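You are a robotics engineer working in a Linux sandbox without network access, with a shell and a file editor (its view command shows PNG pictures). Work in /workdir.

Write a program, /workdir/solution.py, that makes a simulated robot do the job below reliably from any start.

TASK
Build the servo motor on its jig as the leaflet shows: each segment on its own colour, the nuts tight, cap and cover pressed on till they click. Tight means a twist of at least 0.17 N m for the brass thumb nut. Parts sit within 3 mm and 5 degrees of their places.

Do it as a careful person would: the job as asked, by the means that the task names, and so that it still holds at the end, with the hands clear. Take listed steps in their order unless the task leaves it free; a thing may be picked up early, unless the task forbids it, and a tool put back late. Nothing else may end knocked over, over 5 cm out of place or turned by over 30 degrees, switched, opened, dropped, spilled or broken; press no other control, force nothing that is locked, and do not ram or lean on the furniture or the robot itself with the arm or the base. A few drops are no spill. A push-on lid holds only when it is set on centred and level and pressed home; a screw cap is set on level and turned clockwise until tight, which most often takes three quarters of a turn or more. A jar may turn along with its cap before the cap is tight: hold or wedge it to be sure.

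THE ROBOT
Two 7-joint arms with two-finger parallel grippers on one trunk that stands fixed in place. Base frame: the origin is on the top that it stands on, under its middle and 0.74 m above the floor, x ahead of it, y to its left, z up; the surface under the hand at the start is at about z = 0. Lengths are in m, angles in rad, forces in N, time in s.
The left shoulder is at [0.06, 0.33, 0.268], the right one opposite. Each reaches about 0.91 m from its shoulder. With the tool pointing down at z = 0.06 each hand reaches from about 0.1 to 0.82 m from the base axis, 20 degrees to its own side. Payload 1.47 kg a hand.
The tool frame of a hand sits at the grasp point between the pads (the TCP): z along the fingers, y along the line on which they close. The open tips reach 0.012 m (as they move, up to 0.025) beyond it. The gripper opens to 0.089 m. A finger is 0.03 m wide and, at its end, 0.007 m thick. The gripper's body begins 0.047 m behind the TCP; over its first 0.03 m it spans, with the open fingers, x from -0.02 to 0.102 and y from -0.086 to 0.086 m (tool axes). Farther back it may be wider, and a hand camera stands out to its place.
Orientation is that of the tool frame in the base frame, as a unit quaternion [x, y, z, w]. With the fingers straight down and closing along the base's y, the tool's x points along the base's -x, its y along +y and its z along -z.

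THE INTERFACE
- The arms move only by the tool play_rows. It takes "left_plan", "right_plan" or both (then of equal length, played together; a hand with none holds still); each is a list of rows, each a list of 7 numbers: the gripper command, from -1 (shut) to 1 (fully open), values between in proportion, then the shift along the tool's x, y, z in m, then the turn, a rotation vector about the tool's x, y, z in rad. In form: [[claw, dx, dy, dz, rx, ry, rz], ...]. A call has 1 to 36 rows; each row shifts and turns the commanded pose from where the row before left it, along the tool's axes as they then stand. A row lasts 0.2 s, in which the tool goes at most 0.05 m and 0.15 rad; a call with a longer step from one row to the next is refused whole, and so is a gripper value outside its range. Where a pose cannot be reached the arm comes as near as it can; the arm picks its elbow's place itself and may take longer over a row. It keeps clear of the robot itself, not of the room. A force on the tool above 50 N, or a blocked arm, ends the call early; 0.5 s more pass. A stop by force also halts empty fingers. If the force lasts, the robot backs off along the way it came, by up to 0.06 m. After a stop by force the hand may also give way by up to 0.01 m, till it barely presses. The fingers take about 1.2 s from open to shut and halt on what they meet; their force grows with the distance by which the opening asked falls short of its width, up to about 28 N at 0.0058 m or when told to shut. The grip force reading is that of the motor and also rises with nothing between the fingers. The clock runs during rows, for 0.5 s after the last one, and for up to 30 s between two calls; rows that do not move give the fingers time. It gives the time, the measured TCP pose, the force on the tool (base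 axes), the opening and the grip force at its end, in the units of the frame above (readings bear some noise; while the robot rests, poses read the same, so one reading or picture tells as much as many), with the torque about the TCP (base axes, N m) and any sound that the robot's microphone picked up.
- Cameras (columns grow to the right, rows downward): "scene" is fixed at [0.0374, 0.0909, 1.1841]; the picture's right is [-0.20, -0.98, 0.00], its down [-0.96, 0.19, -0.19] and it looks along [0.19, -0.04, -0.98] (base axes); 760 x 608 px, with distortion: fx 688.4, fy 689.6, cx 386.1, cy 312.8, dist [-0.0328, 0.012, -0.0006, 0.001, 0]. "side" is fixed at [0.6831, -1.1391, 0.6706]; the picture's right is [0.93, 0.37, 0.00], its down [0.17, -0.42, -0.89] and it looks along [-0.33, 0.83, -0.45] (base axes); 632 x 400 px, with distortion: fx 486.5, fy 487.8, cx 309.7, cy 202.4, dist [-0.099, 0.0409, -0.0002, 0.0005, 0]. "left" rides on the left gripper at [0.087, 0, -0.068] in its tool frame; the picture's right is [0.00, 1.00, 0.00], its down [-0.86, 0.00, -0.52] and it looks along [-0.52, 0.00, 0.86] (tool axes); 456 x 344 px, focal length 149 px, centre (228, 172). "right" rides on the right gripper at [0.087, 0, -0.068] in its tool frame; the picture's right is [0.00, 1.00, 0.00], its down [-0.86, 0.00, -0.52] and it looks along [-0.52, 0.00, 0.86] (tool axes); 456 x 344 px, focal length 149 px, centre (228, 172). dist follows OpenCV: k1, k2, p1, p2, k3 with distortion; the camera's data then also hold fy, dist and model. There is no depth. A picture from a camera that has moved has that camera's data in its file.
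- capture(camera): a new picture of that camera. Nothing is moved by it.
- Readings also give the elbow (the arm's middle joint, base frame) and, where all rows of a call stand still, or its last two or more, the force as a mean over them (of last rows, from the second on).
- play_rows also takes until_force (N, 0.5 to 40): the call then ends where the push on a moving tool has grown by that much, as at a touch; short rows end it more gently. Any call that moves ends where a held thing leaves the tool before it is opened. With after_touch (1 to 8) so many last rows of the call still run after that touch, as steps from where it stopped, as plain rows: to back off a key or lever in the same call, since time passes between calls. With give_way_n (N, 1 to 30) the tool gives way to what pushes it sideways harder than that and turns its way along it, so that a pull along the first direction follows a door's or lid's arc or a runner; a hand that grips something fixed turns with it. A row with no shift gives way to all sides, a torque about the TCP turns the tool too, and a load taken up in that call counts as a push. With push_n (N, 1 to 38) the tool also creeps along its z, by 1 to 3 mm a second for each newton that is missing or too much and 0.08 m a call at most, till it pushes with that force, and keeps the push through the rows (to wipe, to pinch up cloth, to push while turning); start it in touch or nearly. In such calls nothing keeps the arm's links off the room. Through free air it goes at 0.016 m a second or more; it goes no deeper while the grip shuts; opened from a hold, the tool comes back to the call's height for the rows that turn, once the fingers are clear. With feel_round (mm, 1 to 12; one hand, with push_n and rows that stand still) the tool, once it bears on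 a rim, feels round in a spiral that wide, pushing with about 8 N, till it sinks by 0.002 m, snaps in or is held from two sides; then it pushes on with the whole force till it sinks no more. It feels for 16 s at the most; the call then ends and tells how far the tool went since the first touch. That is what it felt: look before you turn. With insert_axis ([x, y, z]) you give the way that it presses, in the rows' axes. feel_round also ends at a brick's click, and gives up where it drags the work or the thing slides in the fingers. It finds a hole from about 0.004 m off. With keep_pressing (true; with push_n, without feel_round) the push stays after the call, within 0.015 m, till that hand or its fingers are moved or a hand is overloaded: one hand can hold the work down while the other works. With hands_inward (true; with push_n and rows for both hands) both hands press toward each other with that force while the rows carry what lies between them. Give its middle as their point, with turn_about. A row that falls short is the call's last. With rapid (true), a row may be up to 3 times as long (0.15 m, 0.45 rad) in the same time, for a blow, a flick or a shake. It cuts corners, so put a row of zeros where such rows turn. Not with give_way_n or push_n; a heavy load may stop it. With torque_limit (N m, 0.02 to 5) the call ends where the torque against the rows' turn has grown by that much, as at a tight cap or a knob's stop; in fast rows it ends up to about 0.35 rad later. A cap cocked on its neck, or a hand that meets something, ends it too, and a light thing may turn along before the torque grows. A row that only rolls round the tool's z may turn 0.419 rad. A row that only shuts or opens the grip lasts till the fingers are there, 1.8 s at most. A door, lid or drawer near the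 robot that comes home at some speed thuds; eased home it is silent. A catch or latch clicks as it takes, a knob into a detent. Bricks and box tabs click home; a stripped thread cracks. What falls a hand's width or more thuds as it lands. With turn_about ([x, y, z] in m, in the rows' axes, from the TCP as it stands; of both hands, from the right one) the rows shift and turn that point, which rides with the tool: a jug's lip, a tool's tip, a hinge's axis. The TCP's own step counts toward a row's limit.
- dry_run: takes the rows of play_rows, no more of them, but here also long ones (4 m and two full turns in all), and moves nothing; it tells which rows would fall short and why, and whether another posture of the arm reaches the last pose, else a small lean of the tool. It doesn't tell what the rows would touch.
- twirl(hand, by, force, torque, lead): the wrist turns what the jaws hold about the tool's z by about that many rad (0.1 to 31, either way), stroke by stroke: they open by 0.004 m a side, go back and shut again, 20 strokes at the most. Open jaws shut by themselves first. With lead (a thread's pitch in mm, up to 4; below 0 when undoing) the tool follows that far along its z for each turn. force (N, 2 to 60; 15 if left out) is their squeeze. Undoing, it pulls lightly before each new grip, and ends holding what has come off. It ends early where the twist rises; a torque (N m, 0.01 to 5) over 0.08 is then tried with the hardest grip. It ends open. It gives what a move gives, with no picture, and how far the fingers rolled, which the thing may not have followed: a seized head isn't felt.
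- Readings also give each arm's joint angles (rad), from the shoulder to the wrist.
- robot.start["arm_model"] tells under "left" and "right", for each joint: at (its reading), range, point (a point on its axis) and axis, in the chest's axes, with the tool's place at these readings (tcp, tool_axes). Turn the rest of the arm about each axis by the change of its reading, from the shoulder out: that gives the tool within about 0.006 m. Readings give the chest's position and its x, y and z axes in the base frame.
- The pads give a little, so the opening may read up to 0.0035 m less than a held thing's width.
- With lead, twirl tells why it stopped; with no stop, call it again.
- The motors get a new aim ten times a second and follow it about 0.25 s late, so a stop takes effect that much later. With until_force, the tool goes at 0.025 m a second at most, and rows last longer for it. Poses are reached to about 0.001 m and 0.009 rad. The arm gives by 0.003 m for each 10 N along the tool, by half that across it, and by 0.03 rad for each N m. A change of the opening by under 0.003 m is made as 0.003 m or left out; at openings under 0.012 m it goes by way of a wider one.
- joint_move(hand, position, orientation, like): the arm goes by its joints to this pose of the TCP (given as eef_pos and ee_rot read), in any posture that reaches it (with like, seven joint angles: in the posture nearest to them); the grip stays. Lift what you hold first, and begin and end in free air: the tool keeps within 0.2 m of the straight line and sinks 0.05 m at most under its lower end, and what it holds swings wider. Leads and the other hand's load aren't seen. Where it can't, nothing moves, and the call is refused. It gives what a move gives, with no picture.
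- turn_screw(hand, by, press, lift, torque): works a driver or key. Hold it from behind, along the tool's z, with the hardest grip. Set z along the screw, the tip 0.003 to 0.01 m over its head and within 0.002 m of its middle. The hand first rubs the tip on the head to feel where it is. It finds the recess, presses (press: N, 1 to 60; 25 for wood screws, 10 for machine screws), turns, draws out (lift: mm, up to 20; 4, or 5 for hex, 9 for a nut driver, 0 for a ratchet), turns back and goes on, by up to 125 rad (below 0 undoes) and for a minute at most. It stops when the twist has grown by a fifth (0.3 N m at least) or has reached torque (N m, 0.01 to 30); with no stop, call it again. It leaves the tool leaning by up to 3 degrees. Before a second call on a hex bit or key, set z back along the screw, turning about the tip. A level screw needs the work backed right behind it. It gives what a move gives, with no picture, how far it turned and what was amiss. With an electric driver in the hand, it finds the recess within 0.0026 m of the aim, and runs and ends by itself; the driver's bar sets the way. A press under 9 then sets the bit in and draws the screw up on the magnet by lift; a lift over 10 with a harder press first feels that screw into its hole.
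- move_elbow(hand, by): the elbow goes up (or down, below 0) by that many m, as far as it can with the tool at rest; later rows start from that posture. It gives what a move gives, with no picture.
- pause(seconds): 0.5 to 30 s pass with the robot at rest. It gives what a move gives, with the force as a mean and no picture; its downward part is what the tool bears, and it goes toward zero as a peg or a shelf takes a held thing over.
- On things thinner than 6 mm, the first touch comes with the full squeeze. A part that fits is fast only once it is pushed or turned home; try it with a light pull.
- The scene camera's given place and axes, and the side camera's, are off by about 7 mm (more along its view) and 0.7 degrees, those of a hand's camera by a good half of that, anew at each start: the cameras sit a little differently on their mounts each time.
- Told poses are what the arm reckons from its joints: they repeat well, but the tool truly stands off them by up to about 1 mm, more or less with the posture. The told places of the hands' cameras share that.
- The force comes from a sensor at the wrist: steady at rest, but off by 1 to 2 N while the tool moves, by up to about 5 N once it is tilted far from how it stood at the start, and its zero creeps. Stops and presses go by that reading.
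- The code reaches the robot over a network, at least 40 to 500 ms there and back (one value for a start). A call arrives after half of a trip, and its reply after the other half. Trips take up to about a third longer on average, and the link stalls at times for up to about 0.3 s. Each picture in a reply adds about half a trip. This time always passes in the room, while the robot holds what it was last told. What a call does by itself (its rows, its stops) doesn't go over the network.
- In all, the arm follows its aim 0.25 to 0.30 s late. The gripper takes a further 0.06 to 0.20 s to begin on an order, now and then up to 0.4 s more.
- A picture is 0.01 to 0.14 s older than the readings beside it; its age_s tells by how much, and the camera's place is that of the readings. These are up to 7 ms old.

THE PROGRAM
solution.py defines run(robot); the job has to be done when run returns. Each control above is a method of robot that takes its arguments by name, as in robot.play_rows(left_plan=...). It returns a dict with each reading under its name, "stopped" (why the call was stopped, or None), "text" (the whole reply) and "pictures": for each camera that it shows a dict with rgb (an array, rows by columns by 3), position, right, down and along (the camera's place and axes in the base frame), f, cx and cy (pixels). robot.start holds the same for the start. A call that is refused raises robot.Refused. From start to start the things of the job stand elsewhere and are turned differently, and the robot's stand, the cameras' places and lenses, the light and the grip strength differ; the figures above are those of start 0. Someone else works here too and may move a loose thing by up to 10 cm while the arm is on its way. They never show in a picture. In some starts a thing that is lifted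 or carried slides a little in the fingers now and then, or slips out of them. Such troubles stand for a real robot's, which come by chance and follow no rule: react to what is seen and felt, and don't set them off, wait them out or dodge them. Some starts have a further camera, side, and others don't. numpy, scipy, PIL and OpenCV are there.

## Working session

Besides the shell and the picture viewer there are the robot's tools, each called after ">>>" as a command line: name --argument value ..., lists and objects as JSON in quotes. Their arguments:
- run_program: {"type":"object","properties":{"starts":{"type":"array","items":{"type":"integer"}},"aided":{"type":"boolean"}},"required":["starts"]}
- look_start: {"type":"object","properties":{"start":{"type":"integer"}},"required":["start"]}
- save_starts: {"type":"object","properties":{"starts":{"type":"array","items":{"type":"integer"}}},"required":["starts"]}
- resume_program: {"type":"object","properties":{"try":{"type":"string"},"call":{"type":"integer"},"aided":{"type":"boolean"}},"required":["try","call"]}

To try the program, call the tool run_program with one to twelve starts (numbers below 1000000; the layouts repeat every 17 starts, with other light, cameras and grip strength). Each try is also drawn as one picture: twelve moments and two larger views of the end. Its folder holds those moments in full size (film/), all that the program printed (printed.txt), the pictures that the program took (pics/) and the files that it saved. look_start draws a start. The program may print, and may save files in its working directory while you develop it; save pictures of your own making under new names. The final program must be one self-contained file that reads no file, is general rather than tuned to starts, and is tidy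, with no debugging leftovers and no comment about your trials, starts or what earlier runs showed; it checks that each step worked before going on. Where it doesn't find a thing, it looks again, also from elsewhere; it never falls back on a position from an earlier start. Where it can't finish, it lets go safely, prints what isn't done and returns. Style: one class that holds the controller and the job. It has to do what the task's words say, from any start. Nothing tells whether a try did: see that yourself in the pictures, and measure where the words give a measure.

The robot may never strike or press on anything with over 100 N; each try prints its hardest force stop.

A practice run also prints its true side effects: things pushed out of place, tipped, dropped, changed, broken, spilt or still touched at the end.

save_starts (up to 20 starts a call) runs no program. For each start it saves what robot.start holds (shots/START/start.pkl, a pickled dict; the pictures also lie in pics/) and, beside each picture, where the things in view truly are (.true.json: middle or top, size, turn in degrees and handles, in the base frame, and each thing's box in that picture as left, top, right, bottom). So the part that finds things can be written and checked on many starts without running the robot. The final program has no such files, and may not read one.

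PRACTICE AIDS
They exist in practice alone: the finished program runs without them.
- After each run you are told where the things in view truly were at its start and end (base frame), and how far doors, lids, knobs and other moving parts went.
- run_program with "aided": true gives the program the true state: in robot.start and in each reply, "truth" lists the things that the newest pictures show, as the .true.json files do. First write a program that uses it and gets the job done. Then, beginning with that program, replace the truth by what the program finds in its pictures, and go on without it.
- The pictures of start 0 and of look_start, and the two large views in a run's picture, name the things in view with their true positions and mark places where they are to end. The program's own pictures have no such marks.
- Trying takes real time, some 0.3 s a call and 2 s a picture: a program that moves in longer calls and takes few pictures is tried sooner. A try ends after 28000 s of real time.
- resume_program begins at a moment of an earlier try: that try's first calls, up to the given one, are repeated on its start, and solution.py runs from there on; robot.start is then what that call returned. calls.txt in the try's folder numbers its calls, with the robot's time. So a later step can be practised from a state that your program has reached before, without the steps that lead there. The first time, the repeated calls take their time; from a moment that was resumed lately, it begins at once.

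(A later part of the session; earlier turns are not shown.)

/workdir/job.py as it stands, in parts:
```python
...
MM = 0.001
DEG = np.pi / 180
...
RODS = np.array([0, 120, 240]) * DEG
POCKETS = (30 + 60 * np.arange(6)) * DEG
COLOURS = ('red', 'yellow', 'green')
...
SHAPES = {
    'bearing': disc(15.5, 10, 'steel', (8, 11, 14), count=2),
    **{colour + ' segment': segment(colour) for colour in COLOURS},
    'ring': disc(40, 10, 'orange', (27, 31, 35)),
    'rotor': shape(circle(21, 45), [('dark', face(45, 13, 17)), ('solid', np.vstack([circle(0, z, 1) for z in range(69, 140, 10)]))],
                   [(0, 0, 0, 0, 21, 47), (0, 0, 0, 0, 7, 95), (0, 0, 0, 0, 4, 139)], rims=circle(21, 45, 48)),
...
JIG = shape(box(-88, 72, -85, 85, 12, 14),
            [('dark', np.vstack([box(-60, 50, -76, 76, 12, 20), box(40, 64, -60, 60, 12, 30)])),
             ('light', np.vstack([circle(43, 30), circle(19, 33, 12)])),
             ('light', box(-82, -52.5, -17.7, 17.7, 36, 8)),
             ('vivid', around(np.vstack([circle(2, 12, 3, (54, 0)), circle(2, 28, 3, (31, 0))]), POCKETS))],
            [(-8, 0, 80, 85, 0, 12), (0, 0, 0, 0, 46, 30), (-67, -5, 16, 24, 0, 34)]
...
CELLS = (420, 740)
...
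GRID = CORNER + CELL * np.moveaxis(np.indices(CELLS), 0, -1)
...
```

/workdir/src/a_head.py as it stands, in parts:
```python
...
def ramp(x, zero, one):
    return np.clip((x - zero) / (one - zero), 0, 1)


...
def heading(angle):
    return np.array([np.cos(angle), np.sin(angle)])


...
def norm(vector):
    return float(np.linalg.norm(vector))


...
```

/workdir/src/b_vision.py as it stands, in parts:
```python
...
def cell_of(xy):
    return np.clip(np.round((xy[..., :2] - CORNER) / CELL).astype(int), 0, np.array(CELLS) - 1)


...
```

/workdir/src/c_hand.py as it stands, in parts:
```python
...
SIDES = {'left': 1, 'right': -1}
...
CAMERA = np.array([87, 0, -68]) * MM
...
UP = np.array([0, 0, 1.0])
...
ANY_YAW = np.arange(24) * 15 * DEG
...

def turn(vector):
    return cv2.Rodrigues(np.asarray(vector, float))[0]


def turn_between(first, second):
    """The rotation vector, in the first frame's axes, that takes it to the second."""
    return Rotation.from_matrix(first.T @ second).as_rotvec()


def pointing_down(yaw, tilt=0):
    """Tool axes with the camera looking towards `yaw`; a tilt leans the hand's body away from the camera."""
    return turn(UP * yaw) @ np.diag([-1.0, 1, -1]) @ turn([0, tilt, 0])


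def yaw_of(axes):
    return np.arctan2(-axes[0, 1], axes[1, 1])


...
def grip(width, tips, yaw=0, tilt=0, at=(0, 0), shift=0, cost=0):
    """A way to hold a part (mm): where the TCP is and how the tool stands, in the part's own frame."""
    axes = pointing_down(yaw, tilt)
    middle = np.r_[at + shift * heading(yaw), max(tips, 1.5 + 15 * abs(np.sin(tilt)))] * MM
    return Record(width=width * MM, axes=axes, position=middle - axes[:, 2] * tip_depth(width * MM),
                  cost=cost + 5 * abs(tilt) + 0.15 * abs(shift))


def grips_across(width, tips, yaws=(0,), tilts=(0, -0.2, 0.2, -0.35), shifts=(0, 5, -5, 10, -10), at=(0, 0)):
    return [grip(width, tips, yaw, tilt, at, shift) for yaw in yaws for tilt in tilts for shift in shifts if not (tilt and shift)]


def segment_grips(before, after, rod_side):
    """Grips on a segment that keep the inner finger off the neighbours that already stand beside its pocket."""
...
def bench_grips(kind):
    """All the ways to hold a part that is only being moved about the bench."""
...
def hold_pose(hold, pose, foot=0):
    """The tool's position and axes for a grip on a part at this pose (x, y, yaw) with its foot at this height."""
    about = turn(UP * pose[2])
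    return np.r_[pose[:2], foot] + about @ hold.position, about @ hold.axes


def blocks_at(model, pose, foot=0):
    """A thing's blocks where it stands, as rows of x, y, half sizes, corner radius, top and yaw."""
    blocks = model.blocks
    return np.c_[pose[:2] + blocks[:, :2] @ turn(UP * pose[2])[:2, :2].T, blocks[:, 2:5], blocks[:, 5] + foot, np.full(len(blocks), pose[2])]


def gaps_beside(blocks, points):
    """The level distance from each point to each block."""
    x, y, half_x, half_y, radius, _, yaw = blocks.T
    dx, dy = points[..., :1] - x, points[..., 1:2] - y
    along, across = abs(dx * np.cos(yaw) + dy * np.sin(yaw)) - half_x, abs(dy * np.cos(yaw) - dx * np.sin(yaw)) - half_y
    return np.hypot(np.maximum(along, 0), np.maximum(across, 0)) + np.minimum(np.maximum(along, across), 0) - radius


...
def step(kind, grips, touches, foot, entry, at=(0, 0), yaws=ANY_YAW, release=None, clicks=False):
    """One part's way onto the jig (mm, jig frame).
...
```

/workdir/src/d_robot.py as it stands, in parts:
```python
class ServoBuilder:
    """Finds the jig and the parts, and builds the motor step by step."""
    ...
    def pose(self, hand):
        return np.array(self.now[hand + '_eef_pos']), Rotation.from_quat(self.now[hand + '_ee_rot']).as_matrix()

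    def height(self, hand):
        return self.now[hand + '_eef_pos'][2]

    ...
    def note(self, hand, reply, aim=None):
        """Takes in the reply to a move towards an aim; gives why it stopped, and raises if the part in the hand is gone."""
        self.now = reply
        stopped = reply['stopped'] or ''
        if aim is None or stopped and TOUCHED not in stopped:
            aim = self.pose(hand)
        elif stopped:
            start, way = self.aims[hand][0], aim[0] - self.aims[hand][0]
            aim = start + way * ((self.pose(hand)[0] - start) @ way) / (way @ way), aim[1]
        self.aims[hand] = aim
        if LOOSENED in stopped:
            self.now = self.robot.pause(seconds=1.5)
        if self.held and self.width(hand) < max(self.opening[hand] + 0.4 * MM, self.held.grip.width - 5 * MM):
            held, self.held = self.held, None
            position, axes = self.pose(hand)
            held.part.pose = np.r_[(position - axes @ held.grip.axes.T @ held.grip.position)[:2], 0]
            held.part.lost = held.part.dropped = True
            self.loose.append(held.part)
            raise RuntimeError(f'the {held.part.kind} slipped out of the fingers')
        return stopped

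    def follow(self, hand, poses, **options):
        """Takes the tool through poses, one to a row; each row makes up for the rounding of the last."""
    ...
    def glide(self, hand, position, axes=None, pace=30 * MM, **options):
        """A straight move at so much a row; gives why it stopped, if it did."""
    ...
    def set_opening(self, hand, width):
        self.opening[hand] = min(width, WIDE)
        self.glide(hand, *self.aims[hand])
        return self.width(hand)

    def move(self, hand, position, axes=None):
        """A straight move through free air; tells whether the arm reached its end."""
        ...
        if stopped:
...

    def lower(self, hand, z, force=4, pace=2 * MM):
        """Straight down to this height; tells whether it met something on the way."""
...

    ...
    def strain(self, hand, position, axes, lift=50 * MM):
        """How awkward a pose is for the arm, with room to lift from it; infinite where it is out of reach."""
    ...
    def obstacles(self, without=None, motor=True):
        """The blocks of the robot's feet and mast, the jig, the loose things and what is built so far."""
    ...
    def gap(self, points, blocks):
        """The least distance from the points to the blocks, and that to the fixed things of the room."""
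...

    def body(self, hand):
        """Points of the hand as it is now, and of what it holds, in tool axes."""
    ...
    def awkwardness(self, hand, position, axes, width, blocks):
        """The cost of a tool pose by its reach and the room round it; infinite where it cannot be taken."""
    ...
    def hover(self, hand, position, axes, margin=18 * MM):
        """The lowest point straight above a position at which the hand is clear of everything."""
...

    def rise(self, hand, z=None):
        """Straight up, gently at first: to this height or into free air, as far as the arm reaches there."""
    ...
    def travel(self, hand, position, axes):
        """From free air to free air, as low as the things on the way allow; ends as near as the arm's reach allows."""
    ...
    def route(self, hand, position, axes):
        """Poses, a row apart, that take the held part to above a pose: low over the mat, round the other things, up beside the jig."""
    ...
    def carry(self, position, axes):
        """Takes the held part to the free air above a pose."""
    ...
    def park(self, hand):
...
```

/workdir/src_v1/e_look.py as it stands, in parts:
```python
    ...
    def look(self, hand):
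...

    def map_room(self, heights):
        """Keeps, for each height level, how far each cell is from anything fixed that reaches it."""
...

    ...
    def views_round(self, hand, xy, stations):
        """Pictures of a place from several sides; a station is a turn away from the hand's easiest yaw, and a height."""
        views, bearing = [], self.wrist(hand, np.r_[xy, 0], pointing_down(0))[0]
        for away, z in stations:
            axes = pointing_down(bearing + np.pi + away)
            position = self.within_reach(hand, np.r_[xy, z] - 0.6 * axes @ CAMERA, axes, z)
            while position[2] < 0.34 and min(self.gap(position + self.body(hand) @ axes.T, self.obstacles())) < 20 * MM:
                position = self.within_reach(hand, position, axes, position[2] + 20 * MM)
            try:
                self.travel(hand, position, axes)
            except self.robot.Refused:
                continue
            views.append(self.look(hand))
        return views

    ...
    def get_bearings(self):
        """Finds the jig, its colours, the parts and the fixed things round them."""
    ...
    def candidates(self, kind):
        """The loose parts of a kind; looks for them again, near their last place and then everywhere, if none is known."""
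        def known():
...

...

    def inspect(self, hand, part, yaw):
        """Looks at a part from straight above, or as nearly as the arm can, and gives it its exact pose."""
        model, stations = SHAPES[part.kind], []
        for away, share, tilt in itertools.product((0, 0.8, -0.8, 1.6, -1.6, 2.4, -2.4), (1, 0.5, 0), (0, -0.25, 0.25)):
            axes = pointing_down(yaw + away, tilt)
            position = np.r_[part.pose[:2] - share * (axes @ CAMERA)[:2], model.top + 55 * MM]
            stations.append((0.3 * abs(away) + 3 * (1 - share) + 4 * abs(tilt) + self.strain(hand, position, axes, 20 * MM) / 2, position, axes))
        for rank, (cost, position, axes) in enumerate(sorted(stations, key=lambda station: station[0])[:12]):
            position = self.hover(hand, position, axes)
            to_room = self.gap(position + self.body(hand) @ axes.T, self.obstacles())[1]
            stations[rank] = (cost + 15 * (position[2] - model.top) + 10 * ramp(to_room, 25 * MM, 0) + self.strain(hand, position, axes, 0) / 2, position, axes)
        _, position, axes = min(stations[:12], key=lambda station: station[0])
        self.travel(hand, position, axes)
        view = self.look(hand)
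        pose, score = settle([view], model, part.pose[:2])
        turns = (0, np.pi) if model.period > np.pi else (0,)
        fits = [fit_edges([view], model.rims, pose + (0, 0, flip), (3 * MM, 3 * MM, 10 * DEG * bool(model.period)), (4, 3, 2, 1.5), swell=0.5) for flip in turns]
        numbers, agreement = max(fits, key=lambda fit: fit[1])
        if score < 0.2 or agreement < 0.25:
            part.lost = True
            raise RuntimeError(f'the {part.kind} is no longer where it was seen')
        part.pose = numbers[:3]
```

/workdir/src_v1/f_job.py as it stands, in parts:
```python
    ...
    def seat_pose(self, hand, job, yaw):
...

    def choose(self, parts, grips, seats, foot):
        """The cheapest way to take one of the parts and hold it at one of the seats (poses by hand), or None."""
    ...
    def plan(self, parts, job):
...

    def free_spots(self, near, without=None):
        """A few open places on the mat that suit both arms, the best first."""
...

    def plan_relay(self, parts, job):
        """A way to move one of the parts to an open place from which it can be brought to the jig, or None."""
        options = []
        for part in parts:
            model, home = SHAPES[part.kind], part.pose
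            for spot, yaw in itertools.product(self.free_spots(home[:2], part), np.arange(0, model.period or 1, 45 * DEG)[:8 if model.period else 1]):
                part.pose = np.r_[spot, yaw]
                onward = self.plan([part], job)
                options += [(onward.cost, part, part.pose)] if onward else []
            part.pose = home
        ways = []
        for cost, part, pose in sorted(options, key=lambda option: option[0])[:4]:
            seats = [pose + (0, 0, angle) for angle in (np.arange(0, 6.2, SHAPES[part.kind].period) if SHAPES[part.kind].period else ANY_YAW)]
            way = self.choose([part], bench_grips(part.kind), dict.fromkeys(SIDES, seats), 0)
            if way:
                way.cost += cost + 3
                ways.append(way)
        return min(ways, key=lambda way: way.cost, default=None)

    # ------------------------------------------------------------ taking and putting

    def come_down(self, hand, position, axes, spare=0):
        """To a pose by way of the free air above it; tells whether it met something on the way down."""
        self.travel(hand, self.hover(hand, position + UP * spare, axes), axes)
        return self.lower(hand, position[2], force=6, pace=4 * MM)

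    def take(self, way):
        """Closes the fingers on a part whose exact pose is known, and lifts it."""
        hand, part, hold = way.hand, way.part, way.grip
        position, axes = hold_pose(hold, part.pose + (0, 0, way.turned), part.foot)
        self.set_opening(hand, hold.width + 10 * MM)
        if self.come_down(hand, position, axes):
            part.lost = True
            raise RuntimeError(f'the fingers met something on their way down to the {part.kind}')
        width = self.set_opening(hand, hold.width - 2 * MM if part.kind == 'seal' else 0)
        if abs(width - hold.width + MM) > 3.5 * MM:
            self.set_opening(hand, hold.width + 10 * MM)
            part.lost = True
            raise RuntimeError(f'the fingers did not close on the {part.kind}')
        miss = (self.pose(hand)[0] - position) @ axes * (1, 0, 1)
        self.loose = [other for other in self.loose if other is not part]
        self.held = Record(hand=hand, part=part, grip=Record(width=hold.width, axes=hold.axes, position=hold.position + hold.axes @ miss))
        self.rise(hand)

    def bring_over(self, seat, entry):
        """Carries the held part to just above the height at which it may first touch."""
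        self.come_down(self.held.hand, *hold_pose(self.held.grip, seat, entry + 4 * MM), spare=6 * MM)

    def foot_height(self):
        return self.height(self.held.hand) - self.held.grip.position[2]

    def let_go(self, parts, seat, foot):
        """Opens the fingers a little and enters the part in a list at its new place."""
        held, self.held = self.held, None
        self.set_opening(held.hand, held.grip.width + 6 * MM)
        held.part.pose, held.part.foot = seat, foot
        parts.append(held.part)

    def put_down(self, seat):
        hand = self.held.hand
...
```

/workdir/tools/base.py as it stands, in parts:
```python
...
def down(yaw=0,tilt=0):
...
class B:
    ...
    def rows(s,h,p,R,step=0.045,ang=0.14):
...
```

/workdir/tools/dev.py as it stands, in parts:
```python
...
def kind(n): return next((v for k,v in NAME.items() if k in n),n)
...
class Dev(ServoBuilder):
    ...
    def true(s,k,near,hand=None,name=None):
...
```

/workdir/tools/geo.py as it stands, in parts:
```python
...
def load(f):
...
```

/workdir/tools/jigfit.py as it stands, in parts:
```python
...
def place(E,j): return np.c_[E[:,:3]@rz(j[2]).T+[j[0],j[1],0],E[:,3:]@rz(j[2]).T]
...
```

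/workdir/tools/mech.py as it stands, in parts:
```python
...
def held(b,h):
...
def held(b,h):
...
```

```bash
cd /workdir && sed -n '84,125p' runs/039_start6/log.txt | cut -c1-210; grep -n -E 'caught|feel_round' runs/039_start*/log.txt | grep -v nut | cut -c1-330 | head -20
```

```text
80 capture left
## grasp bearing inhand err [-1.   0.6  0. ] tilt 0
81 t=143 play_ l [540.2 485.8  36. ] y=-165 w=31.7 F=[-0.1, 0.1, -0.9]   [142] 
82 t=144 play_ l [540.  485.2  53.2] y=-165 w=31.7 F=[-0.1, 0.1, -0.7]   [143] 
83 capture left
## lifted bearing inhand err [-0.8  1.1 -0.4] tilt 0
84 t=148 play_ l [539.5 485.6 286.9] y=-165 w=31.7 F=[0.0, 0.0, -0.7]   [147] 
85 t=150 joint l [525.6 182.  288.2] y=-180 w=31.7 F=[0.0, 0.1, -0.4]  [0.0, 0.0, 0.3, 1.8, -0.0, 1.3, 0.3] [149] 
86 t=153 joint l [340.5 -49.7 288.3] y=166 w=0.0 F=[0.0, 0.0, -0.2]  [0.4, -0.0, 0.6, 1.9, 0.0, 1.3, 0.7] [152] stopped: the held thing left the tool heard: thud
87 t=154 pause r [ 273.9 -748.7  359.7] y=117 w=88.9 F=[0.2, 0.0, -0.3]   [153] 
## bearing: the bearing slipped out of the fingers
## ==== STEP bearing call 87
88 t=155 play_ l [340.5 -49.6 288.2] y=166 w=0.0 F=[0.1, 0.3, -0.2]   [153] row 1: the held thing left the tool
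## bearing: the left hand did not get where it should: stopped in row 1 (left hand): the held thing left the tool; the commanded pose is now the measured one
## ==== STEP bearing call 88
89 t=156 play_ l [340.6 -49.3 360. ] y=166 w=0.0 F=[-0.1, 0.0, -0.2]   [154] 
90 t=159 joint l [529.2 366.7 360.4] y=-156 w=0.0 F=[0.0, 0.0, -0.2]  [-0.1, -0.0, 0.0, 1.7, -0.0, 1.5, 0.3] [155] 
91 t=161 joint l [274.7 748.5 360.5] y=-117 w=0.0 F=[0.3, 0.1, -0.2]  [-0.6, -0.0, -0.5, 1.7, -0.0, 1.5, 0.0] [157] 
92 t=164 joint r [ 461.8 -395.5  365.9] y=171 w=88.9 F=[-0.1, 0.0, -0.4]  [-0.1, -0.2, -0.1, 1.9, 0.0, 1.5, -0.0] [158] 
93 t=166 joint r [303.8 -86.8 359.9] y=-135 w=88.9 F=[-0.1, -0.1, -0.5]  [0.8, -0.4, 0.0, 2.1, 0.0, 1.5, -0.0] [160] 
94 t=168 play_ r [304.2 -87.1 299.6] y=-135 w=88.9 F=[-0.1, 0.0, -0.3]   [161] 
95 capture right
96 t=172 joint r [313.6  -5.9 299.8] y=122 w=88.9 F=[0.1, 0.3, -0.3]  [0.9, -0.2, 0.0, 2.1, 0.0, 1.3, 1.9] [163] 
97 t=173 play_ r [313.3  -5.5 240. ] y=122 w=88.9 F=[0.1, 0.4, -0.2]   [164] 
98 capture right
99 t=178 joint r [384.7 -77.  240.5] y=-32 w=88.9 F=[0.0, 0.1, -0.5]  [0.7, -0.2, -0.0, 2.2, 0.0, 1.1, -1.9] [167] 
100 capture right
101 t=183 play_ r [384.5 -77.4 360. ] y=-32 w=88.9 F=[-0.3, 0.0, -0.2]   [174] 
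102 t=186 joint r [ 491.  -424.9  361.8] y=-137 w=88.9 F=[0.1, 0.1, -0.3]  [-0.2, -0.1, -0.0, 1.8, -0.0, 1.5, -1.0] [175] 
103 t=189 joint r [ 274.4 -748.5  359.9] y=117 w=88.9 F=[0.1, 0.1, -0.4]  [-1.0, -0.0, -0.1, 1.7, -0.0, 1.5, 0.0] [177] 
104 t=191 joint l [226.6 347.  360.6] y=-165 w=0.0 F=[0.2, 0.3, -0.1]  [-0.1, -1.1, 0.0, 2.4, 0.0, 1.8, 0.2] [178] 
105 t=193 play_ l [145.2 338.6 258.6] y=-165 w=0.0 F=[0.1, 0.3, -0.2]   [180]  left hand out of reach, approached as far as the arm can: row 5 (row 5: the arm would meet the robot's body; short by 0.003 m and 0
## inspect bearing left shift [0. 0.] err [ 2.5 -2. ]  0
## bearing: the left hand did not get where it should: out of reach
## ==== STEP bearing call 105
106 t=195 play_ l [225.6 347.8 258.1] y=-165 w=0.0 F=[0.1, 0.1, -0.2]   [181] 
107 t=196 joint l [225.4 347.9 259.2] y=-165 w=0.0 F=[0.1, 0.3, -0.4]  [-0.1, -1.2, 0.0, 2.8, 0.0, 1.6, 0.2] [182] 
108 t=197 play_ l [167.5 341.6 230.2] y=-165 w=0.0 F=[0.3, 0.4, -0.3]   [182]  left hand out of reach, approached as far as the arm can: row 3 (row 3: the arm would meet the robot's body; short by 0.023 m and 0
## inspect bearing left shift [0. 0.] err [ 2.5 -2. ]  0
## bearing: the left hand did not get where it should: out of reach
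Traceback (most recent call last):
  File "/workdir/tools/dev.py", line 95, in main
runs/039_start2/log.txt:371:## caught ring 77.9
runs/039_start2/log.txt:372:302 t=510 play_ l [ 344.1 -102.6   92.8] y=121 w=80.2 F=[0.2, 1.3, 5.6] {'push_n': 6, 'feel_round': 4}  [409]  the left tool went since the first touch: [0.0029, -0.0007, -0.002]
runs/039_start2/log.txt:407:## caught rotor 72.3
runs/039_start2/log.txt:408:330 t=561 play_ r [342.5 -96.4 132.1] y=-135 w=11.9 F=[0.0, 0.0, -1.1] {'push_n': 6, 'feel_round': 4}  [450] row 3: it sank and bears again, or is held from two sides the right tool went since the first touch: [0.0015, 0.003, -0.0435]
runs/039_start4/log.txt:219:## caught green segment 32.7
runs/039_start4/log.txt:220:183 t=314 play_ r [ 447.2 -205.6   83.9] y=104 w=18.0 F=[0.9, -6.6, 3.3] {'push_n': 6, 'feel_round': 4}  [280]  the right tool went since the first touch: [-0.0004, 0.0013, 0.0]
runs/039_start4/log.txt:284:## caught yellow segment 33.7
runs/039_start4/log.txt:285:233 t=412 play_ r [ 399.5 -197.5  104.4] y=-131 w=14.0 F=[1.1, 0.7, 2.8] {'push_n': 6, 'feel_round': 4}  [352]  the right tool went since the first touch: [0.0014, -0.0023, -0.0027]
runs/039_start4/log.txt:287:## caught yellow segment 31.1
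runs/039_start4/log.txt:288:235 t=430 play_ r [ 398.3 -205.8  106.9] y=-128 w=14.0 F=[1.5, 5.8, 2.6] {'push_n': 6, 'feel_round': 4}  [370]  the right tool went since the first touch: [-0.0006, -0.0081, 0.0022]
runs/039_start4/log.txt:290:## caught yellow segment 33.7
runs/039_start4/log.txt:291:237 t=439 play_ r [ 395.3 -207.2  102.9] y=-127 w=14.0 F=[0.6, 1.1, 0.5] {'push_n': 6, 'feel_round': 4}  [379] row 3: it sank and bears again, or is held from two sides the right tool went since the first touch: [-0.0025, -0.0007, -0.0042]
runs/039_start4/log.txt:385:## caught housing 80.6
runs/039_start4/log.txt:386:310 t=574 play_ r [ 406.9 -260.6  149.9] y=152 w=7.6 F=[1.6, 0.7, -1.7] {'push_n': 6, 'feel_round': 4}  [501] row 3: it sank and bears again, or is held from two sides the right tool went since the first touch: [0.0064, -0.0025, -0.0135]
runs/039_start4/log.txt:388:## caught housing 66.8
runs/039_start4/log.txt:389:312 t=582 play_ r [ 408.9 -260.7  142.3] y=152 w=7.6 F=[1.3, 0.5, -1.4] {'push_n': 6, 'feel_round': 4}  [516] row 3: it sank and bears again, or is held from two sides the right tool went since the first touch: [0.0011, 0.0002, -0.0074]
runs/039_start4/log.txt:391:## caught housing 59.2
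runs/039_start4/log.txt:392:314 t=587 play_ r [ 407.2 -260.6  126.2] y=153 w=7.6 F=[1.0, 1.0, -2.4] {'push_n': 6, 'feel_round': 4}  [529] row 3: it sank and bears again, or is held from two sides the right tool went since the first touch: [-0.0018, 0.0003, -0.0153]
runs/039_start5/log.txt:184:## caught green segment 33.2
runs/039_start5/log.txt:185:158 t=282 play_ l [ 369.4 -161.5   84. ] y=-120 w=18.0 F=[-0.2, -0.2, 0.4] {'push_n': 6, 'feel_round': 4}  [236] row 3: it sank and bears again, or is held from two sides the left tool went since the first touch: [-0.0003, 0.0009, -0.0053]
```

```bash
cd /workdir && python3 - <<'E'
p='/workdir/src/f_job.py'; s=open(p).read()
s=s.replace("way = self.choose([part], bench_grips(part.kind), dict.fromkeys(SIDES, seats), 0)","way = self.choose([part], bench_grips(part.kind) + job.grips * bool(part.foot), dict.fromkeys(SIDES, seats), 0)")
s=s.replace('''            model, home = SHAPES[part.kind], part.pose
''','''            model, home, foot = SHAPES[part.kind], part.pose, part.foot
''').replace("                part.pose = np.r_[spot, yaw]\n","                part.pose, part.foot = np.r_[spot, yaw], 0\n").replace("            part.pose = home\n","            part.pose, part.foot = home, foot\n")
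a=s.index("    # ------------------------------------------------------------ taking and putting")
s=s[:a]+'''    # ------------------------------------------------------------ taking and putting

    def come_down(self, hand, position, axes, spare=0):
        """To a pose by way of the free air above it; tells whether it met something on the way down."""
        if self.held:
            self.carry(position + UP * spare, axes)
            self.move(hand, np.minimum(self.hover(hand, position + UP * spare, axes, 8 * MM), self.aims[hand][0] + (1, 1, 0)))
        else:
            self.travel(hand, self.hover(hand, position + UP * spare, axes), axes)
        return self.lower(hand, position[2], force=6, pace=4 * MM)

    def take(self, way):
        """Closes the fingers on a part whose exact pose is known."""
        hand, part, hold = way.hand, way.part, way.grip
        position, axes = hold_pose(hold, part.pose + (0, 0, way.turned), part.foot)
        self.set_opening(hand, hold.width + 10 * MM)
        if self.come_down(hand, position, axes):
            part.lost = True
            raise RuntimeError(f'the fingers met something on their way down to the {part.kind}')
        width = self.set_opening(hand, hold.width - 2 * MM if part.kind == 'seal' else 0)
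        if abs(width - hold.width + MM) > 3.5 * MM:
            self.set_opening(hand, hold.width + 10 * MM)
            part.lost = True
            raise RuntimeError(f'the fingers did not close on the {part.kind}')
        miss = (self.pose(hand)[0] - position) @ axes * (1, 0, 1)
        self.loose = others(self.loose, part)
        self.held = Record(hand=hand, part=part, grip=Record(width=hold.width, axes=hold.axes, position=hold.position + hold.axes @ miss))

    def foot_height(self):
        return self.height(self.held.hand) - self.held.grip.position[2]

    def let_go(self, parts, seat, foot):
        """Opens the fingers a little and enters the part in a list at its new place."""
        held, self.held = self.held, None
        held.part.pose, held.part.foot = seat, foot
        parts.append(held.part)
        self.set_opening(held.hand, held.grip.width + 6 * MM)

    def put_down(self, seat):
        hand, hold = self.held.hand, self.held.grip
        if not self.come_down(hand, *hold_pose(hold, seat, 6 * MM)):
            self.lower(hand, hold.position[2] - 3 * MM, force=3, pace=1.5 * MM)
        self.let_go(self.loose, seat, 0)

    def clear_hands(self):
        """Ends with empty hands in free air."""
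        if self.held:
            hand, hold = self.held.hand, self.held.grip
            seats = [np.r_[spot, yaw] for spot in self.free_spots(self.pose(hand)[0][:2]) for yaw in ANY_YAW]
            blocks = self.obstacles()
            self.put_down(min(seats, key=lambda seat: self.awkwardness(hand, *hold_pose(hold, seat), hold.width + 6 * MM, blocks)))
        if self.active:
            self.rise(self.active)

    def fetch(self, job):
        """Ends holding a part for this step, by way of an open place if no hand can bring it straight; gives its seat."""
        for _ in range(6):
            parts = self.candidates(job.kind)
            parts = [part for part in parts if part.foot] or parts
            for _ in range(4):
                way = None if parts[0].foot else self.plan(parts, job)
                if not way or way.cost > 7:
                    way = min(filter(None, (way, self.plan_relay(parts, job))), key=lambda way: way.cost, default=None)
                if not way:
                    raise RuntimeError(f'no hand can take the {job.kind}')
                if way.part.seen_by == way.hand or way.part.foot:
                    break
                self.inspect(way.hand, way.part, yaw_of(hold_pose(way.grip, way.part.pose + (0, 0, way.turned))[1]))
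                way.part.seen_by, parts = way.hand, [way.part]
            way.part.seen_by = None
            self.take(way)
            if norm(way.seat[:2] - self.jig[way.hand][:2]) < 80 * MM:
                return way.seat
            self.put_down(way.seat)
            self.rise(way.hand)
        raise RuntimeError(f'no hand can bring the {job.kind} to the jig')

    # ------------------------------------------------------------ fitting

    def insert(self, job, seat):
        """Lowers the held part into its seat, feeling for the way in wherever it is caught; tells whether it is surely home."""
        hand, hold = self.held.hand, self.held.grip
        position, axes = hold_pose(hold, seat, job.release)
        touched = self.come_down(hand, *hold_pose(hold, seat, job.entry + 5 * MM), spare=3 * MM)
        beyond = 2.5 * MM if job.release == job.foot or job.kind == 'nut' else 0
        upright, caught = job.kind.endswith('segment'), []
        for probe in PROBES:
            touched = touched or self.lower(hand, position[2] - beyond, force=3 if upright else 4, pace=1.8 * MM)
            above = self.foot_height() - job.release
            if above < 1.5 * MM:
                return touched and job.release == job.foot
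            print('caught', job.kind, round(self.foot_height() / MM, 1))
            stuck, touched = sum(abs(above - earlier) < MM for earlier in caught), False
            caught.append(above)
            if upright:
                self.rise(hand, self.height(hand) + 2.5 * MM)
                self.glide(hand, np.r_[position[:2] + turn(UP * seat[2])[:2, :2] @ probe, self.aims[hand][0][2]], pace=1.5 * MM, until_force=3)
            elif stuck and above < 5 * MM:
                return False
            elif stuck > 1:
                break
            else:
                self.follow(hand, [self.aims[hand]] * 3, push_n=6, feel_round=4 + 2 * stuck, insert_axis=np.round(-UP @ axes, 3).tolist())
        raise RuntimeError(f'the {job.kind} does not go into its place')

    def press(self, hand, forces):
        """Pushes down harder and harder; tells whether something clicked home."""
        for force in forces:
            self.lower(hand, self.height(hand) - 4 * MM - force * 0.35 * MM, force, pace=MM)
            if 'snap' in self.now['text'] or 'click' in self.now['text']:
                return True
        return False

    def easiest(self, job, holds, foot, without):
        """Of these ways to have the fingers on a fitted part, the best: its hand, the hold, and the tool's position and axes."""
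        def cost(hand, hold, position, axes):
            change = 0.2 * norm(turn_between(self.pose(hand)[1], axes)) + (hand != self.active)
            return hold.cost + change + self.awkwardness(hand, position, axes, hold.width, blocks)

        blocks = self.obstacles(without)
        return min(((hand, hold, *hold_pose(hold, self.seat_pose(hand, job, yaw), foot)) for hand in SIDES for hold in holds for yaw in job.yaws),
                   key=lambda option: cost(*option))

    def check(self, job, part):
        """Feels for the top of a part that should be in its place, and presses it home where it needs that."""
        self.clear_hands()
        hand, touch, position, axes = self.easiest(job, job.touches, job.foot, part)
        self.set_opening(hand, touch.width)
        if not self.come_down(hand, position + UP * 5 * MM, axes, spare=job.entry - job.foot):
            self.lower(hand, position[2] - 4 * MM)
        above, clicked = self.height(hand) - position[2], False
        print('felt', job.kind, round(above / MM, 1))
        if job.clicks and -2 * MM < above < 4 * MM:
            clicked = self.press(hand, (15, 28, 40))
            print('pressed', clicked, round((self.height(hand) - position[2]) / MM, 1))
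        elif 1.5 * MM < above < job.release - job.foot + 4 * MM:
            self.press(hand, (12,))
            self.rise(hand, self.height(hand) + 5 * MM)
            self.lower(hand, position[2] - 4 * MM)
            above = self.height(hand) - position[2]
            print('pressed', round(above / MM, 1))
        if not clicked and (job.clicks or abs(above) > 2 * MM):
            self.built, part.foot, part.lost = others(self.built, part), job.foot + above, above < -2 * MM
            self.loose.append(part)
            raise RuntimeError(f'the {job.kind} is not in its place')

    def fit(self, job):
        """One try at one step."""
        seat = self.seat_pose(self.active, job, job.yaws[0])
        part = next((part for part in self.loose if part.kind == job.kind and part.lost and part.foot is None
                     and norm(part.pose[:2] - seat[:2]) < 12 * MM), None)
        if part:
            self.loose, home = others(self.loose, part), False
            part.pose, part.foot, part.lost = seat, job.foot, False
            self.built.append(part)
        else:
            seat = self.fetch(job)
            hand, part = self.held.hand, self.held.part
            home = self.insert(job, seat)
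            if job.clicks:
                home = self.press(hand, (10, 20))
            self.let_go(self.built, seat, job.foot)
        part.job = job
        if job.kind == 'nut':
            self.spin(part, 31, 0.07, job.release)
        if not home:
            self.check(job, part)

    def spin(self, nut, angle, torque, foot):
        """Turns a nut clockwise by so much, or until it takes this twist; gives how far it turned if it did, else None."""
        hand, _, position, axes = self.easiest(nut.job, [grip(34, 6.5)], foot, nut)
        if norm(self.pose(self.active)[0] - position) < 6 * MM:
            hand = self.active
        else:
            self.rise(self.active)
            self.set_opening(hand, 34 * MM)
            self.come_down(hand, position, axes)
        turned = 0
        while angle - turned > 0.5:
            stopped = self.note(hand, self.robot.twirl(hand=hand, by=angle - turned, torque=torque, lead=1.0))
            self.opening[hand] = self.width(hand)
            turned += abs(self.now['fingers rolled'])
            if 'twist' in stopped or 'too hard' in stopped:
                return turned
            if 'nothing' in stopped or self.now['fingers rolled'] == 0:
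                break
        return None

    def tighten(self):
        """Runs the nuts down onto the shield, then tightens them in turn until none of them gives any more."""
        nuts = [part for part in self.built if part.kind == 'nut']
        for nut in nuts:
            self.spin(nut, 25, 0.07, 106 * MM)
        for _ in range(4):
            turns = [self.spin(nut, 12, 0.22, 105 * MM) for nut in nuts]
            if None not in turns and max(turns) < 1:
                break
        if None in turns:
            raise RuntimeError('a nut does not come tight')

    # ------------------------------------------------------------ the job

    def segment_step(self, pocket, filled):
        grips = segment_grips((pocket - 1) % 6 in filled, (pocket + 1) % 6 in filled, 1 if pocket % 2 else -1)
        touches = [grip(0, 51, yaw, at=(2, 0)) for yaw in (np.pi / 2, -np.pi / 2)]
        return step(self.colours[pocket] + ' segment', grips, touches, 28, 34, 32 * heading(POCKETS[pocket]), POCKETS[pocket:pocket + 1])

    def segment_steps(self):
        """The segments in turn round the jig, ending at the pocket whose segment is easiest to hold aslant."""
        def cost(pocket):
            job = self.segment_step(pocket, range(6))
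            way = self.plan(self.candidates(job.kind), job)
            return way.cost if way else np.inf

        last = min(range(6), key=cost)
        order = [(last + 1 + k) % 6 for k in range(6)]
        return [self.segment_step(pocket, order[:k]) for k, pocket in enumerate(order)]

    def do(self, action, *arguments):
        """Tries a step until it has worked."""
        for attempt in range(TRIES, 0, -1):
            try:
                self.clear_hands()
                return action(*arguments)
            except (RuntimeError, self.robot.Refused) as trouble:
                print(trouble)
                if attempt == 1:
                    raise

    def build(self):
        self.get_bearings()
        self.do(self.fit, FIRST_BEARING)
        for job in self.segment_steps() + UP_TO_NUTS:
            self.do(self.fit, job)
        self.do(self.tighten)
        for job in AFTER_NUTS:
            self.do(self.fit, job)
        self.clear_hands()
        self.park(self.active)


def run(robot):
    ServoBuilder(robot).build()
'''
open(p,'w').write(s)

p='/workdir/src/c_hand.py'; s=open(p).read()
s+='''

def near_rods(*degrees):
    return (RODS[:, None] + np.array(degrees) * DEG).ravel()


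FIRST_BEARING = step('bearing', grips_across(32, 5, shifts=(0, 4, -4)), [grip(0, 10)], 28, 34, yaws=near_rods(165, 180, 195), release=30)
UP_TO_NUTS = [
    step('ring', grips_across(80, 2, shifts=(0,)), [grip(52, 10)], 75, 79, yaws=near_rods(0, 60)),
    step('rotor', grips_across(12, 78, shifts=(0,)), [grip(0, 139)], 29, 85),
    step('housing', grips_across(7, 58, (0, np.pi), (0,), (0,), (0, 43.3)), [grip(0, 68, yaw, at=(0, 43.3)) for yaw in (np.pi / 2, -np.pi / 2)],
         28, 85, yaws=near_rods(-50, -30, -10), release=56),
    step('bearing', grips_across(32, 2), [grip(19, 10)], 92, 168, release=98),
    step('shield', grips_across(38.7, 17, ANY_YAW[:8], shifts=(0,)), grips_across(28, 27, ANY_YAW[:8], (0,), (0,)), 92, 168, yaws=RODS),
    *(step('nut', grips_across(24, 5.5, shifts=(0, 4, -4)), [grip(0, 14)], 106.5, 117, 54 * heading(rod),
           rod + np.array([0, 20, -20, 180, 200, 160]) * DEG, release=111.5) for rod in RODS),
]
AFTER_NUTS = [
    step('seal', grips_across(26, 4), [grip(16, 10)], 114, 168, release=120.5),
    step('spacer', grips_across(18, 3), [grip(12, 10)], 126, 168),
    step('pulley', grips_across(34.8, 8), [grip(19, 22)], 136, 168),
    step('cover', [grip(40, 5, tilt=-0.2), grip(40, 5, shift=-10)], [grip(0, 14, shift=-11)], 33.6, 36, (-67.3, 0), (0,), clicks=True),
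    step('cap', grips_across(15.6, 5), [grip(0, 14)], 160, 168, clicks=True),
]
PROBES = np.array([(0, 1.2), (0, -1.2), (1, 0), (-1, 0), (0.8, 1.6), (-0.8, -1.6), (-0.8, 1.6), (0.8, -1.6), (0, 0)]) * MM
TRIES = 8
'''
s=s.replace("def turn(vector):",'''def others(parts, part):
    return [other for other in parts if other is not part]


def turn(vector):''')
open(p,'w').write(s)

p='/workdir/src/d_robot.py'; s=open(p).read()
s=s.replace("            held.part.lost = held.part.dropped = True\n","            held.part.lost, held.part.dropped, held.part.foot = True, True, None\n")
open(p,'w').write(s)

p='/workdir/src/e_look.py'; s=open(p).read()
a=s.index("    def inspect(self"); b=s.index("        self.travel(hand, position, axes)\n        view = self.look(hand)")
s=s[:a]+'''    def station_over(self, hand, part, yaw):
        """A pose with the camera close above a part, or as nearly as the arm can, and the tool near this yaw."""
        top, blocks, wishes, stations = SHAPES[part.kind].top, self.obstacles(), [], []
        for away, share, tilt in itertools.product((0, 0.8, -0.8, 1.6, -1.6, 2.4, -2.4), (1, 0.5, 0, -0.5), (0, -0.25, 0.25, -0.45)):
            axes = pointing_down(yaw + away, tilt)
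            position = np.r_[part.pose[:2] - share * (axes @ CAMERA)[:2], top + 55 * MM]
            wishes.append((0.3 * abs(away) + 3 * (1 - share) + 4 * abs(tilt) + self.strain(hand, position, axes, 20 * MM) / 2, position, axes))
        for cost, position, axes in sorted(wishes, key=lambda wish: wish[0]):
            if stations and cost > min(station[0] for station in stations) - 15 * 55 * MM:
                break
            position = self.hover(hand, position, axes)
            to_room = self.gap(position + self.body(hand) @ axes.T, blocks)[1]
            stations.append((cost + 15 * (position[2] - top) + 10 * ramp(to_room, 25 * MM, 0) + self.strain(hand, position, axes, 0) / 2, position, axes))
        return min(stations, key=lambda station: station[0])[1:]

    def inspect(self, hand, part, yaw):
        """Looks at a part closely and gives it its exact pose."""
        model = SHAPES[part.kind]
        self.travel(hand, *self.station_over(hand, part, yaw))
'''+s[b+len("        self.travel(hand, position, axes)\n"):]
open(p,'w').write(s)
E
python3 tools/build.py; cat tools/plancheck.py; python3 -c "
import json;j=json.load(open('shots/6/pics/000_scene.true.json'));j=j['things'] if isinstance(j,dict) else j
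print([t['centre'] for t in j if 'bearing' in t['name']])"; grep -E 'inspect|take' runs/039_start6/log.txt
```

```text
1290 lines
import sys; sys.path.insert(0,'/workdir/tools')
from off import *
import pickle
cal=pickle.load(open('/workdir/v/survey_cal.pkl','rb')); det={r[0]:r[1] for r in pickle.load(open('/workdir/v/det.pkl','rb'))}; HH=pickle.load(open('/workdir/v/H.pkl','rb'))
class Fake(ServoBuilder):
    def get_bearings(s): pass
    def tighten(s): pass
    def park(s,h): pass
    def do(s,job):
        t=time.time(); parts=s.candidates(job.kind); w=s.plan(parts,job); txt=''
        if not w or w.cost>7:
            r=s.plan_relay(parts,job); txt=f'{job.kind}: direct {w and round(w.cost,1)} relay {r and (r.hand,round(r.cost,1))}'
            p=(w or r or Record(part=parts[0])).part; txt+=f' at {p.pose*[1000,1000,57.3]} r={[round(norm(p.pose[:2]-a.shoulder[:2]),2) for a in s.arms.values()]} near={gaps_beside(s.obstacles(p),p.pose[:2]).min()*1000:.0f} room={s.room[tuple(cell_of(p.pose))][[0,3,6]]*1000}'
            if r and (not w or r.cost<w.cost): r.part.pose=r.seat; w=s.plan([r.part],job)
        if w and (w.cost>4 or txt): txt+=f' {job.kind} {w.hand[0]} {w.cost:.1f}/{w.grip.cost:.1f}'
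        if time.time()-t>3: txt+=f' ({time.time()-t:.0f}s)'
        if txt: print('   ',txt)
        if w: s.loose=[p for p in s.loose if p is not w.part]; w.part.pose=w.seat; w.part.foot=job.foot; s.built.append(w.part); s.active=w.hand
for lay in range(17):
    b=Fake(Record(start=pickle.load(open(f'/workdir/shots/{lay}/start.pkl','rb'))))
    b.jig={h:cal[lay][1] for h in SIDES}; b.colours=[c for c in COLOURS*2]
    b.loose=[Record(kind=t.kind,pose=t.pose,foot=0,lost=False,seen_by=None) for t in det[lay]]
    H=HH[lay]
    for block in b.obstacles()[6:]: H[gaps_beside(block[None], GRID)[..., 0] < 20 * MM] = 0
    b.map_room(H); t=time.time(); print('layout',lay); b.build()
    if lay==0:
        print(time.time()-t)
        for h in SIDES:
            p,R=b.polar_pose(h,.4,.5,.2); q=b.upright_posture(h,p,R); print(np.round(q,2).tolist(),(b.forward(h,q)[0]-p)*1000)
[[0.175, 0.358, 0.005], [0.54, 0.484, 0.005]]
## inspect bearing left shift [-0.7  1.5] err [0.8 1. ]  0
## take bearing left cost 0.1 gripcost 0.0 seat [341.3 -50.5 165.4]
## inspect bearing left shift [0. 0.] err [ 2.5 -2. ]  0
## inspect bearing left shift [0. 0.] err [ 2.5 -2. ]  0
```

```bash
cd /workdir && cat > tools/plancheck.py <<'E'
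import sys; sys.path.insert(0,'/workdir/tools')
from off import *
import pickle
cal=pickle.load(open('/workdir/v/survey_cal.pkl','rb')); det={r[0]:r[1] for r in pickle.load(open('/workdir/v/det.pkl','rb'))}; HH=pickle.load(open('/workdir/v/H.pkl','rb'))
class Fake(ServoBuilder):
    def get_bearings(s): s.img=np.full(CELLS+(3,),255,'u1'); s.img[s.room[...,0]<3*MM]=160; s.img[gaps_beside(s.obstacles(),GRID).min(2)<0]=(90,90,90); s.rows=[]
    def clear_hands(s): pass
    def tighten(s): pass
    def park(s,h): pass
    def sim(s,w,foot):
        pos,ax=hold_pose(w.grip,w.part.pose+(0,0,w.turned)); h=w.hand
        s.now=dict(s.now); s.now[h+'_grip_width']=w.grip.width
        sp,sa=s.station_over(h,w.part,yaw_of(ax))
        if not s.strain(h,sp,sa,0)<4 or sp[2]>SHAPES[w.part.kind].top+.1: print('    station',w.part.kind,sp*1000,round(float(s.strain(h,sp,sa,0)),1),round(yaw_of(sa)/DEG),round(np.arccos(-sa[2,2]),2),'r',round(norm(w.part.pose[:2]-s.arms[h].shoulder[:2]),2))
        s.loose=others(s.loose,w.part); s.held=Record(hand=h,part=w.part,grip=w.grip)
        s.aims[h]=(s.hover(h,pos,ax),ax); t=time.time(); gp,ga=hold_pose(w.grip,w.seat,foot); r=s.route(h,gp,ga); t=time.time()-t
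        P=np.array([p for p,_ in r]); F=P[:,2]-w.grip.position[2]; bl=s.obstacles(); pts=s.body(h)
        g=min(min(s.gap(p+pts@a.T,bl)) for p,a in r); st=max(s.strain(h,p,a,0) for p,a in r)
        off=gaps_beside(blocks_at(JIG,s.jig[h])[:1],P)[:,0]>.06
        s.rows.append((len(r),(F[off]>.03).sum(),(~off).sum(),t))
        if g<.004 or st>8: print('    route',w.part.kind,h,'gap',round(g*1000),'strain',st,'rows',len(r))
        for a,b,f in zip(P,P[1:],F[1:]): cv2.line(s.img,tuple(cell_of(a)[::-1].tolist()),tuple(cell_of(b)[::-1].tolist()),(0,160,0) if f<.03 else (0,0,255),1)
        s.held=None
    def fit(s,job):
        parts=s.candidates(job.kind); w=s.plan(parts,job)
        if not w or w.cost>7:
            r=s.plan_relay(parts,job)
            if r and (not w or r.cost<w.cost):
                print('    relay',job.kind,round(r.cost,1)); s.sim(r,.006); r.part.pose=r.seat; s.loose.append(r.part); w=s.plan([r.part],job)
        if not w: print('    NO WAY',job.kind); return
        s.sim(w,job.entry+.008)
        w.part.pose=w.seat; w.part.foot=job.foot; s.built.append(w.part); s.active=w.hand
        h,t,p,a=s.easiest(job,job.touches,job.foot,w.part); c=s.awkwardness(h,p,a,t.width,s.obstacles(w.part))
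        if c>8: print('    touch',job.kind,h,round(c,1))
ims=[]
for lay in map(int,sys.argv[1:]) if sys.argv[1:] else range(17):
    b=Fake(Record(start=pickle.load(open(f'/workdir/shots/{lay}/start.pkl','rb')),Refused=KeyError))
    b.jig={h:cal[lay][1] for h in SIDES}; b.colours=[c for c in COLOURS*2]
    b.loose=[Record(kind=t.kind,pose=t.pose,foot=0,lost=False,seen_by=None,dropped=False) for t in det[lay]]
    H=HH[lay]
    for block in b.obstacles()[6:]: H[gaps_beside(block[None], GRID)[..., 0] < 20 * MM] = 0
    b.map_room(H); t=time.time(); print('layout',lay); b.build(); print('  rows,high,jig,t',np.mean(b.rows,0),round(time.time()-t))
    ims.append(b.img[60:400,130:610][::-1,::-1])
cv2.imwrite('/tmp/routes.png',np.vstack([np.hstack(ims[i:i+3]) for i in range(0,min(len(ims)//3*3,6),3)]) if len(ims)>2 else ims[0])
E
python3 tools/plancheck.py 0 2 4 6 7 9 2>&1 | tail -50
```

```text
layout 0
    relay green segment 4.6
    touch red segment left 14.5
    touch yellow segment left 14.7
    relay green segment 15.9
    touch green segment left 14.6
    touch red segment left 14.5
    touch yellow segment left 14.7
  rows,high,jig,t [27.1  1.  13.7  0.8] 23
layout 2
    touch green segment left 14.6
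    touch red segment left 14.5
    touch yellow segment left 14.7
    touch green segment left 14.6
    touch red segment left 14.5
  rows,high,jig,t [25.4  1.  13.1  0.7] 19
layout 4
    touch red segment right 14.5
    touch yellow segment right 14.6
    touch green segment right 14.7
    touch red segment left 15.0
    touch yellow segment right 14.5
  rows,high,jig,t [25.9  0.2 15.2  0.8] 20
layout 6
    touch red segment left 14.5
    touch yellow segment left 14.7
    touch green segment left 14.6
    touch red segment left 14.5
    touch yellow segment left 14.7
  rows,high,jig,t [27.1  0.8 13.6  0.8] 19
layout 7
    touch red segment right 14.7
    touch yellow segment right 14.5
    touch green segment right 14.7
    relay red segment 6.4
    touch red segment right 14.7
    touch yellow segment left 14.7
    station seal [ 281.5 -260.   169. ] 0.2 90 0.0 r 0.22
    relay cover 6.9
  rows,high,jig,t [23.8  0.3 12.6  0.6] 19
layout 9
    touch red segment right 14.7
    touch yellow segment right 14.5
    relay green segment 5.0
    touch green segment right 14.7
    relay red segment 4.5
    route red segment left gap 12 strain inf rows 33
    touch red segment right 14.7
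    touch yellow segment left 14.7
  rows,high,jig,t [26.   1.3 11.9  0.7] 19
```

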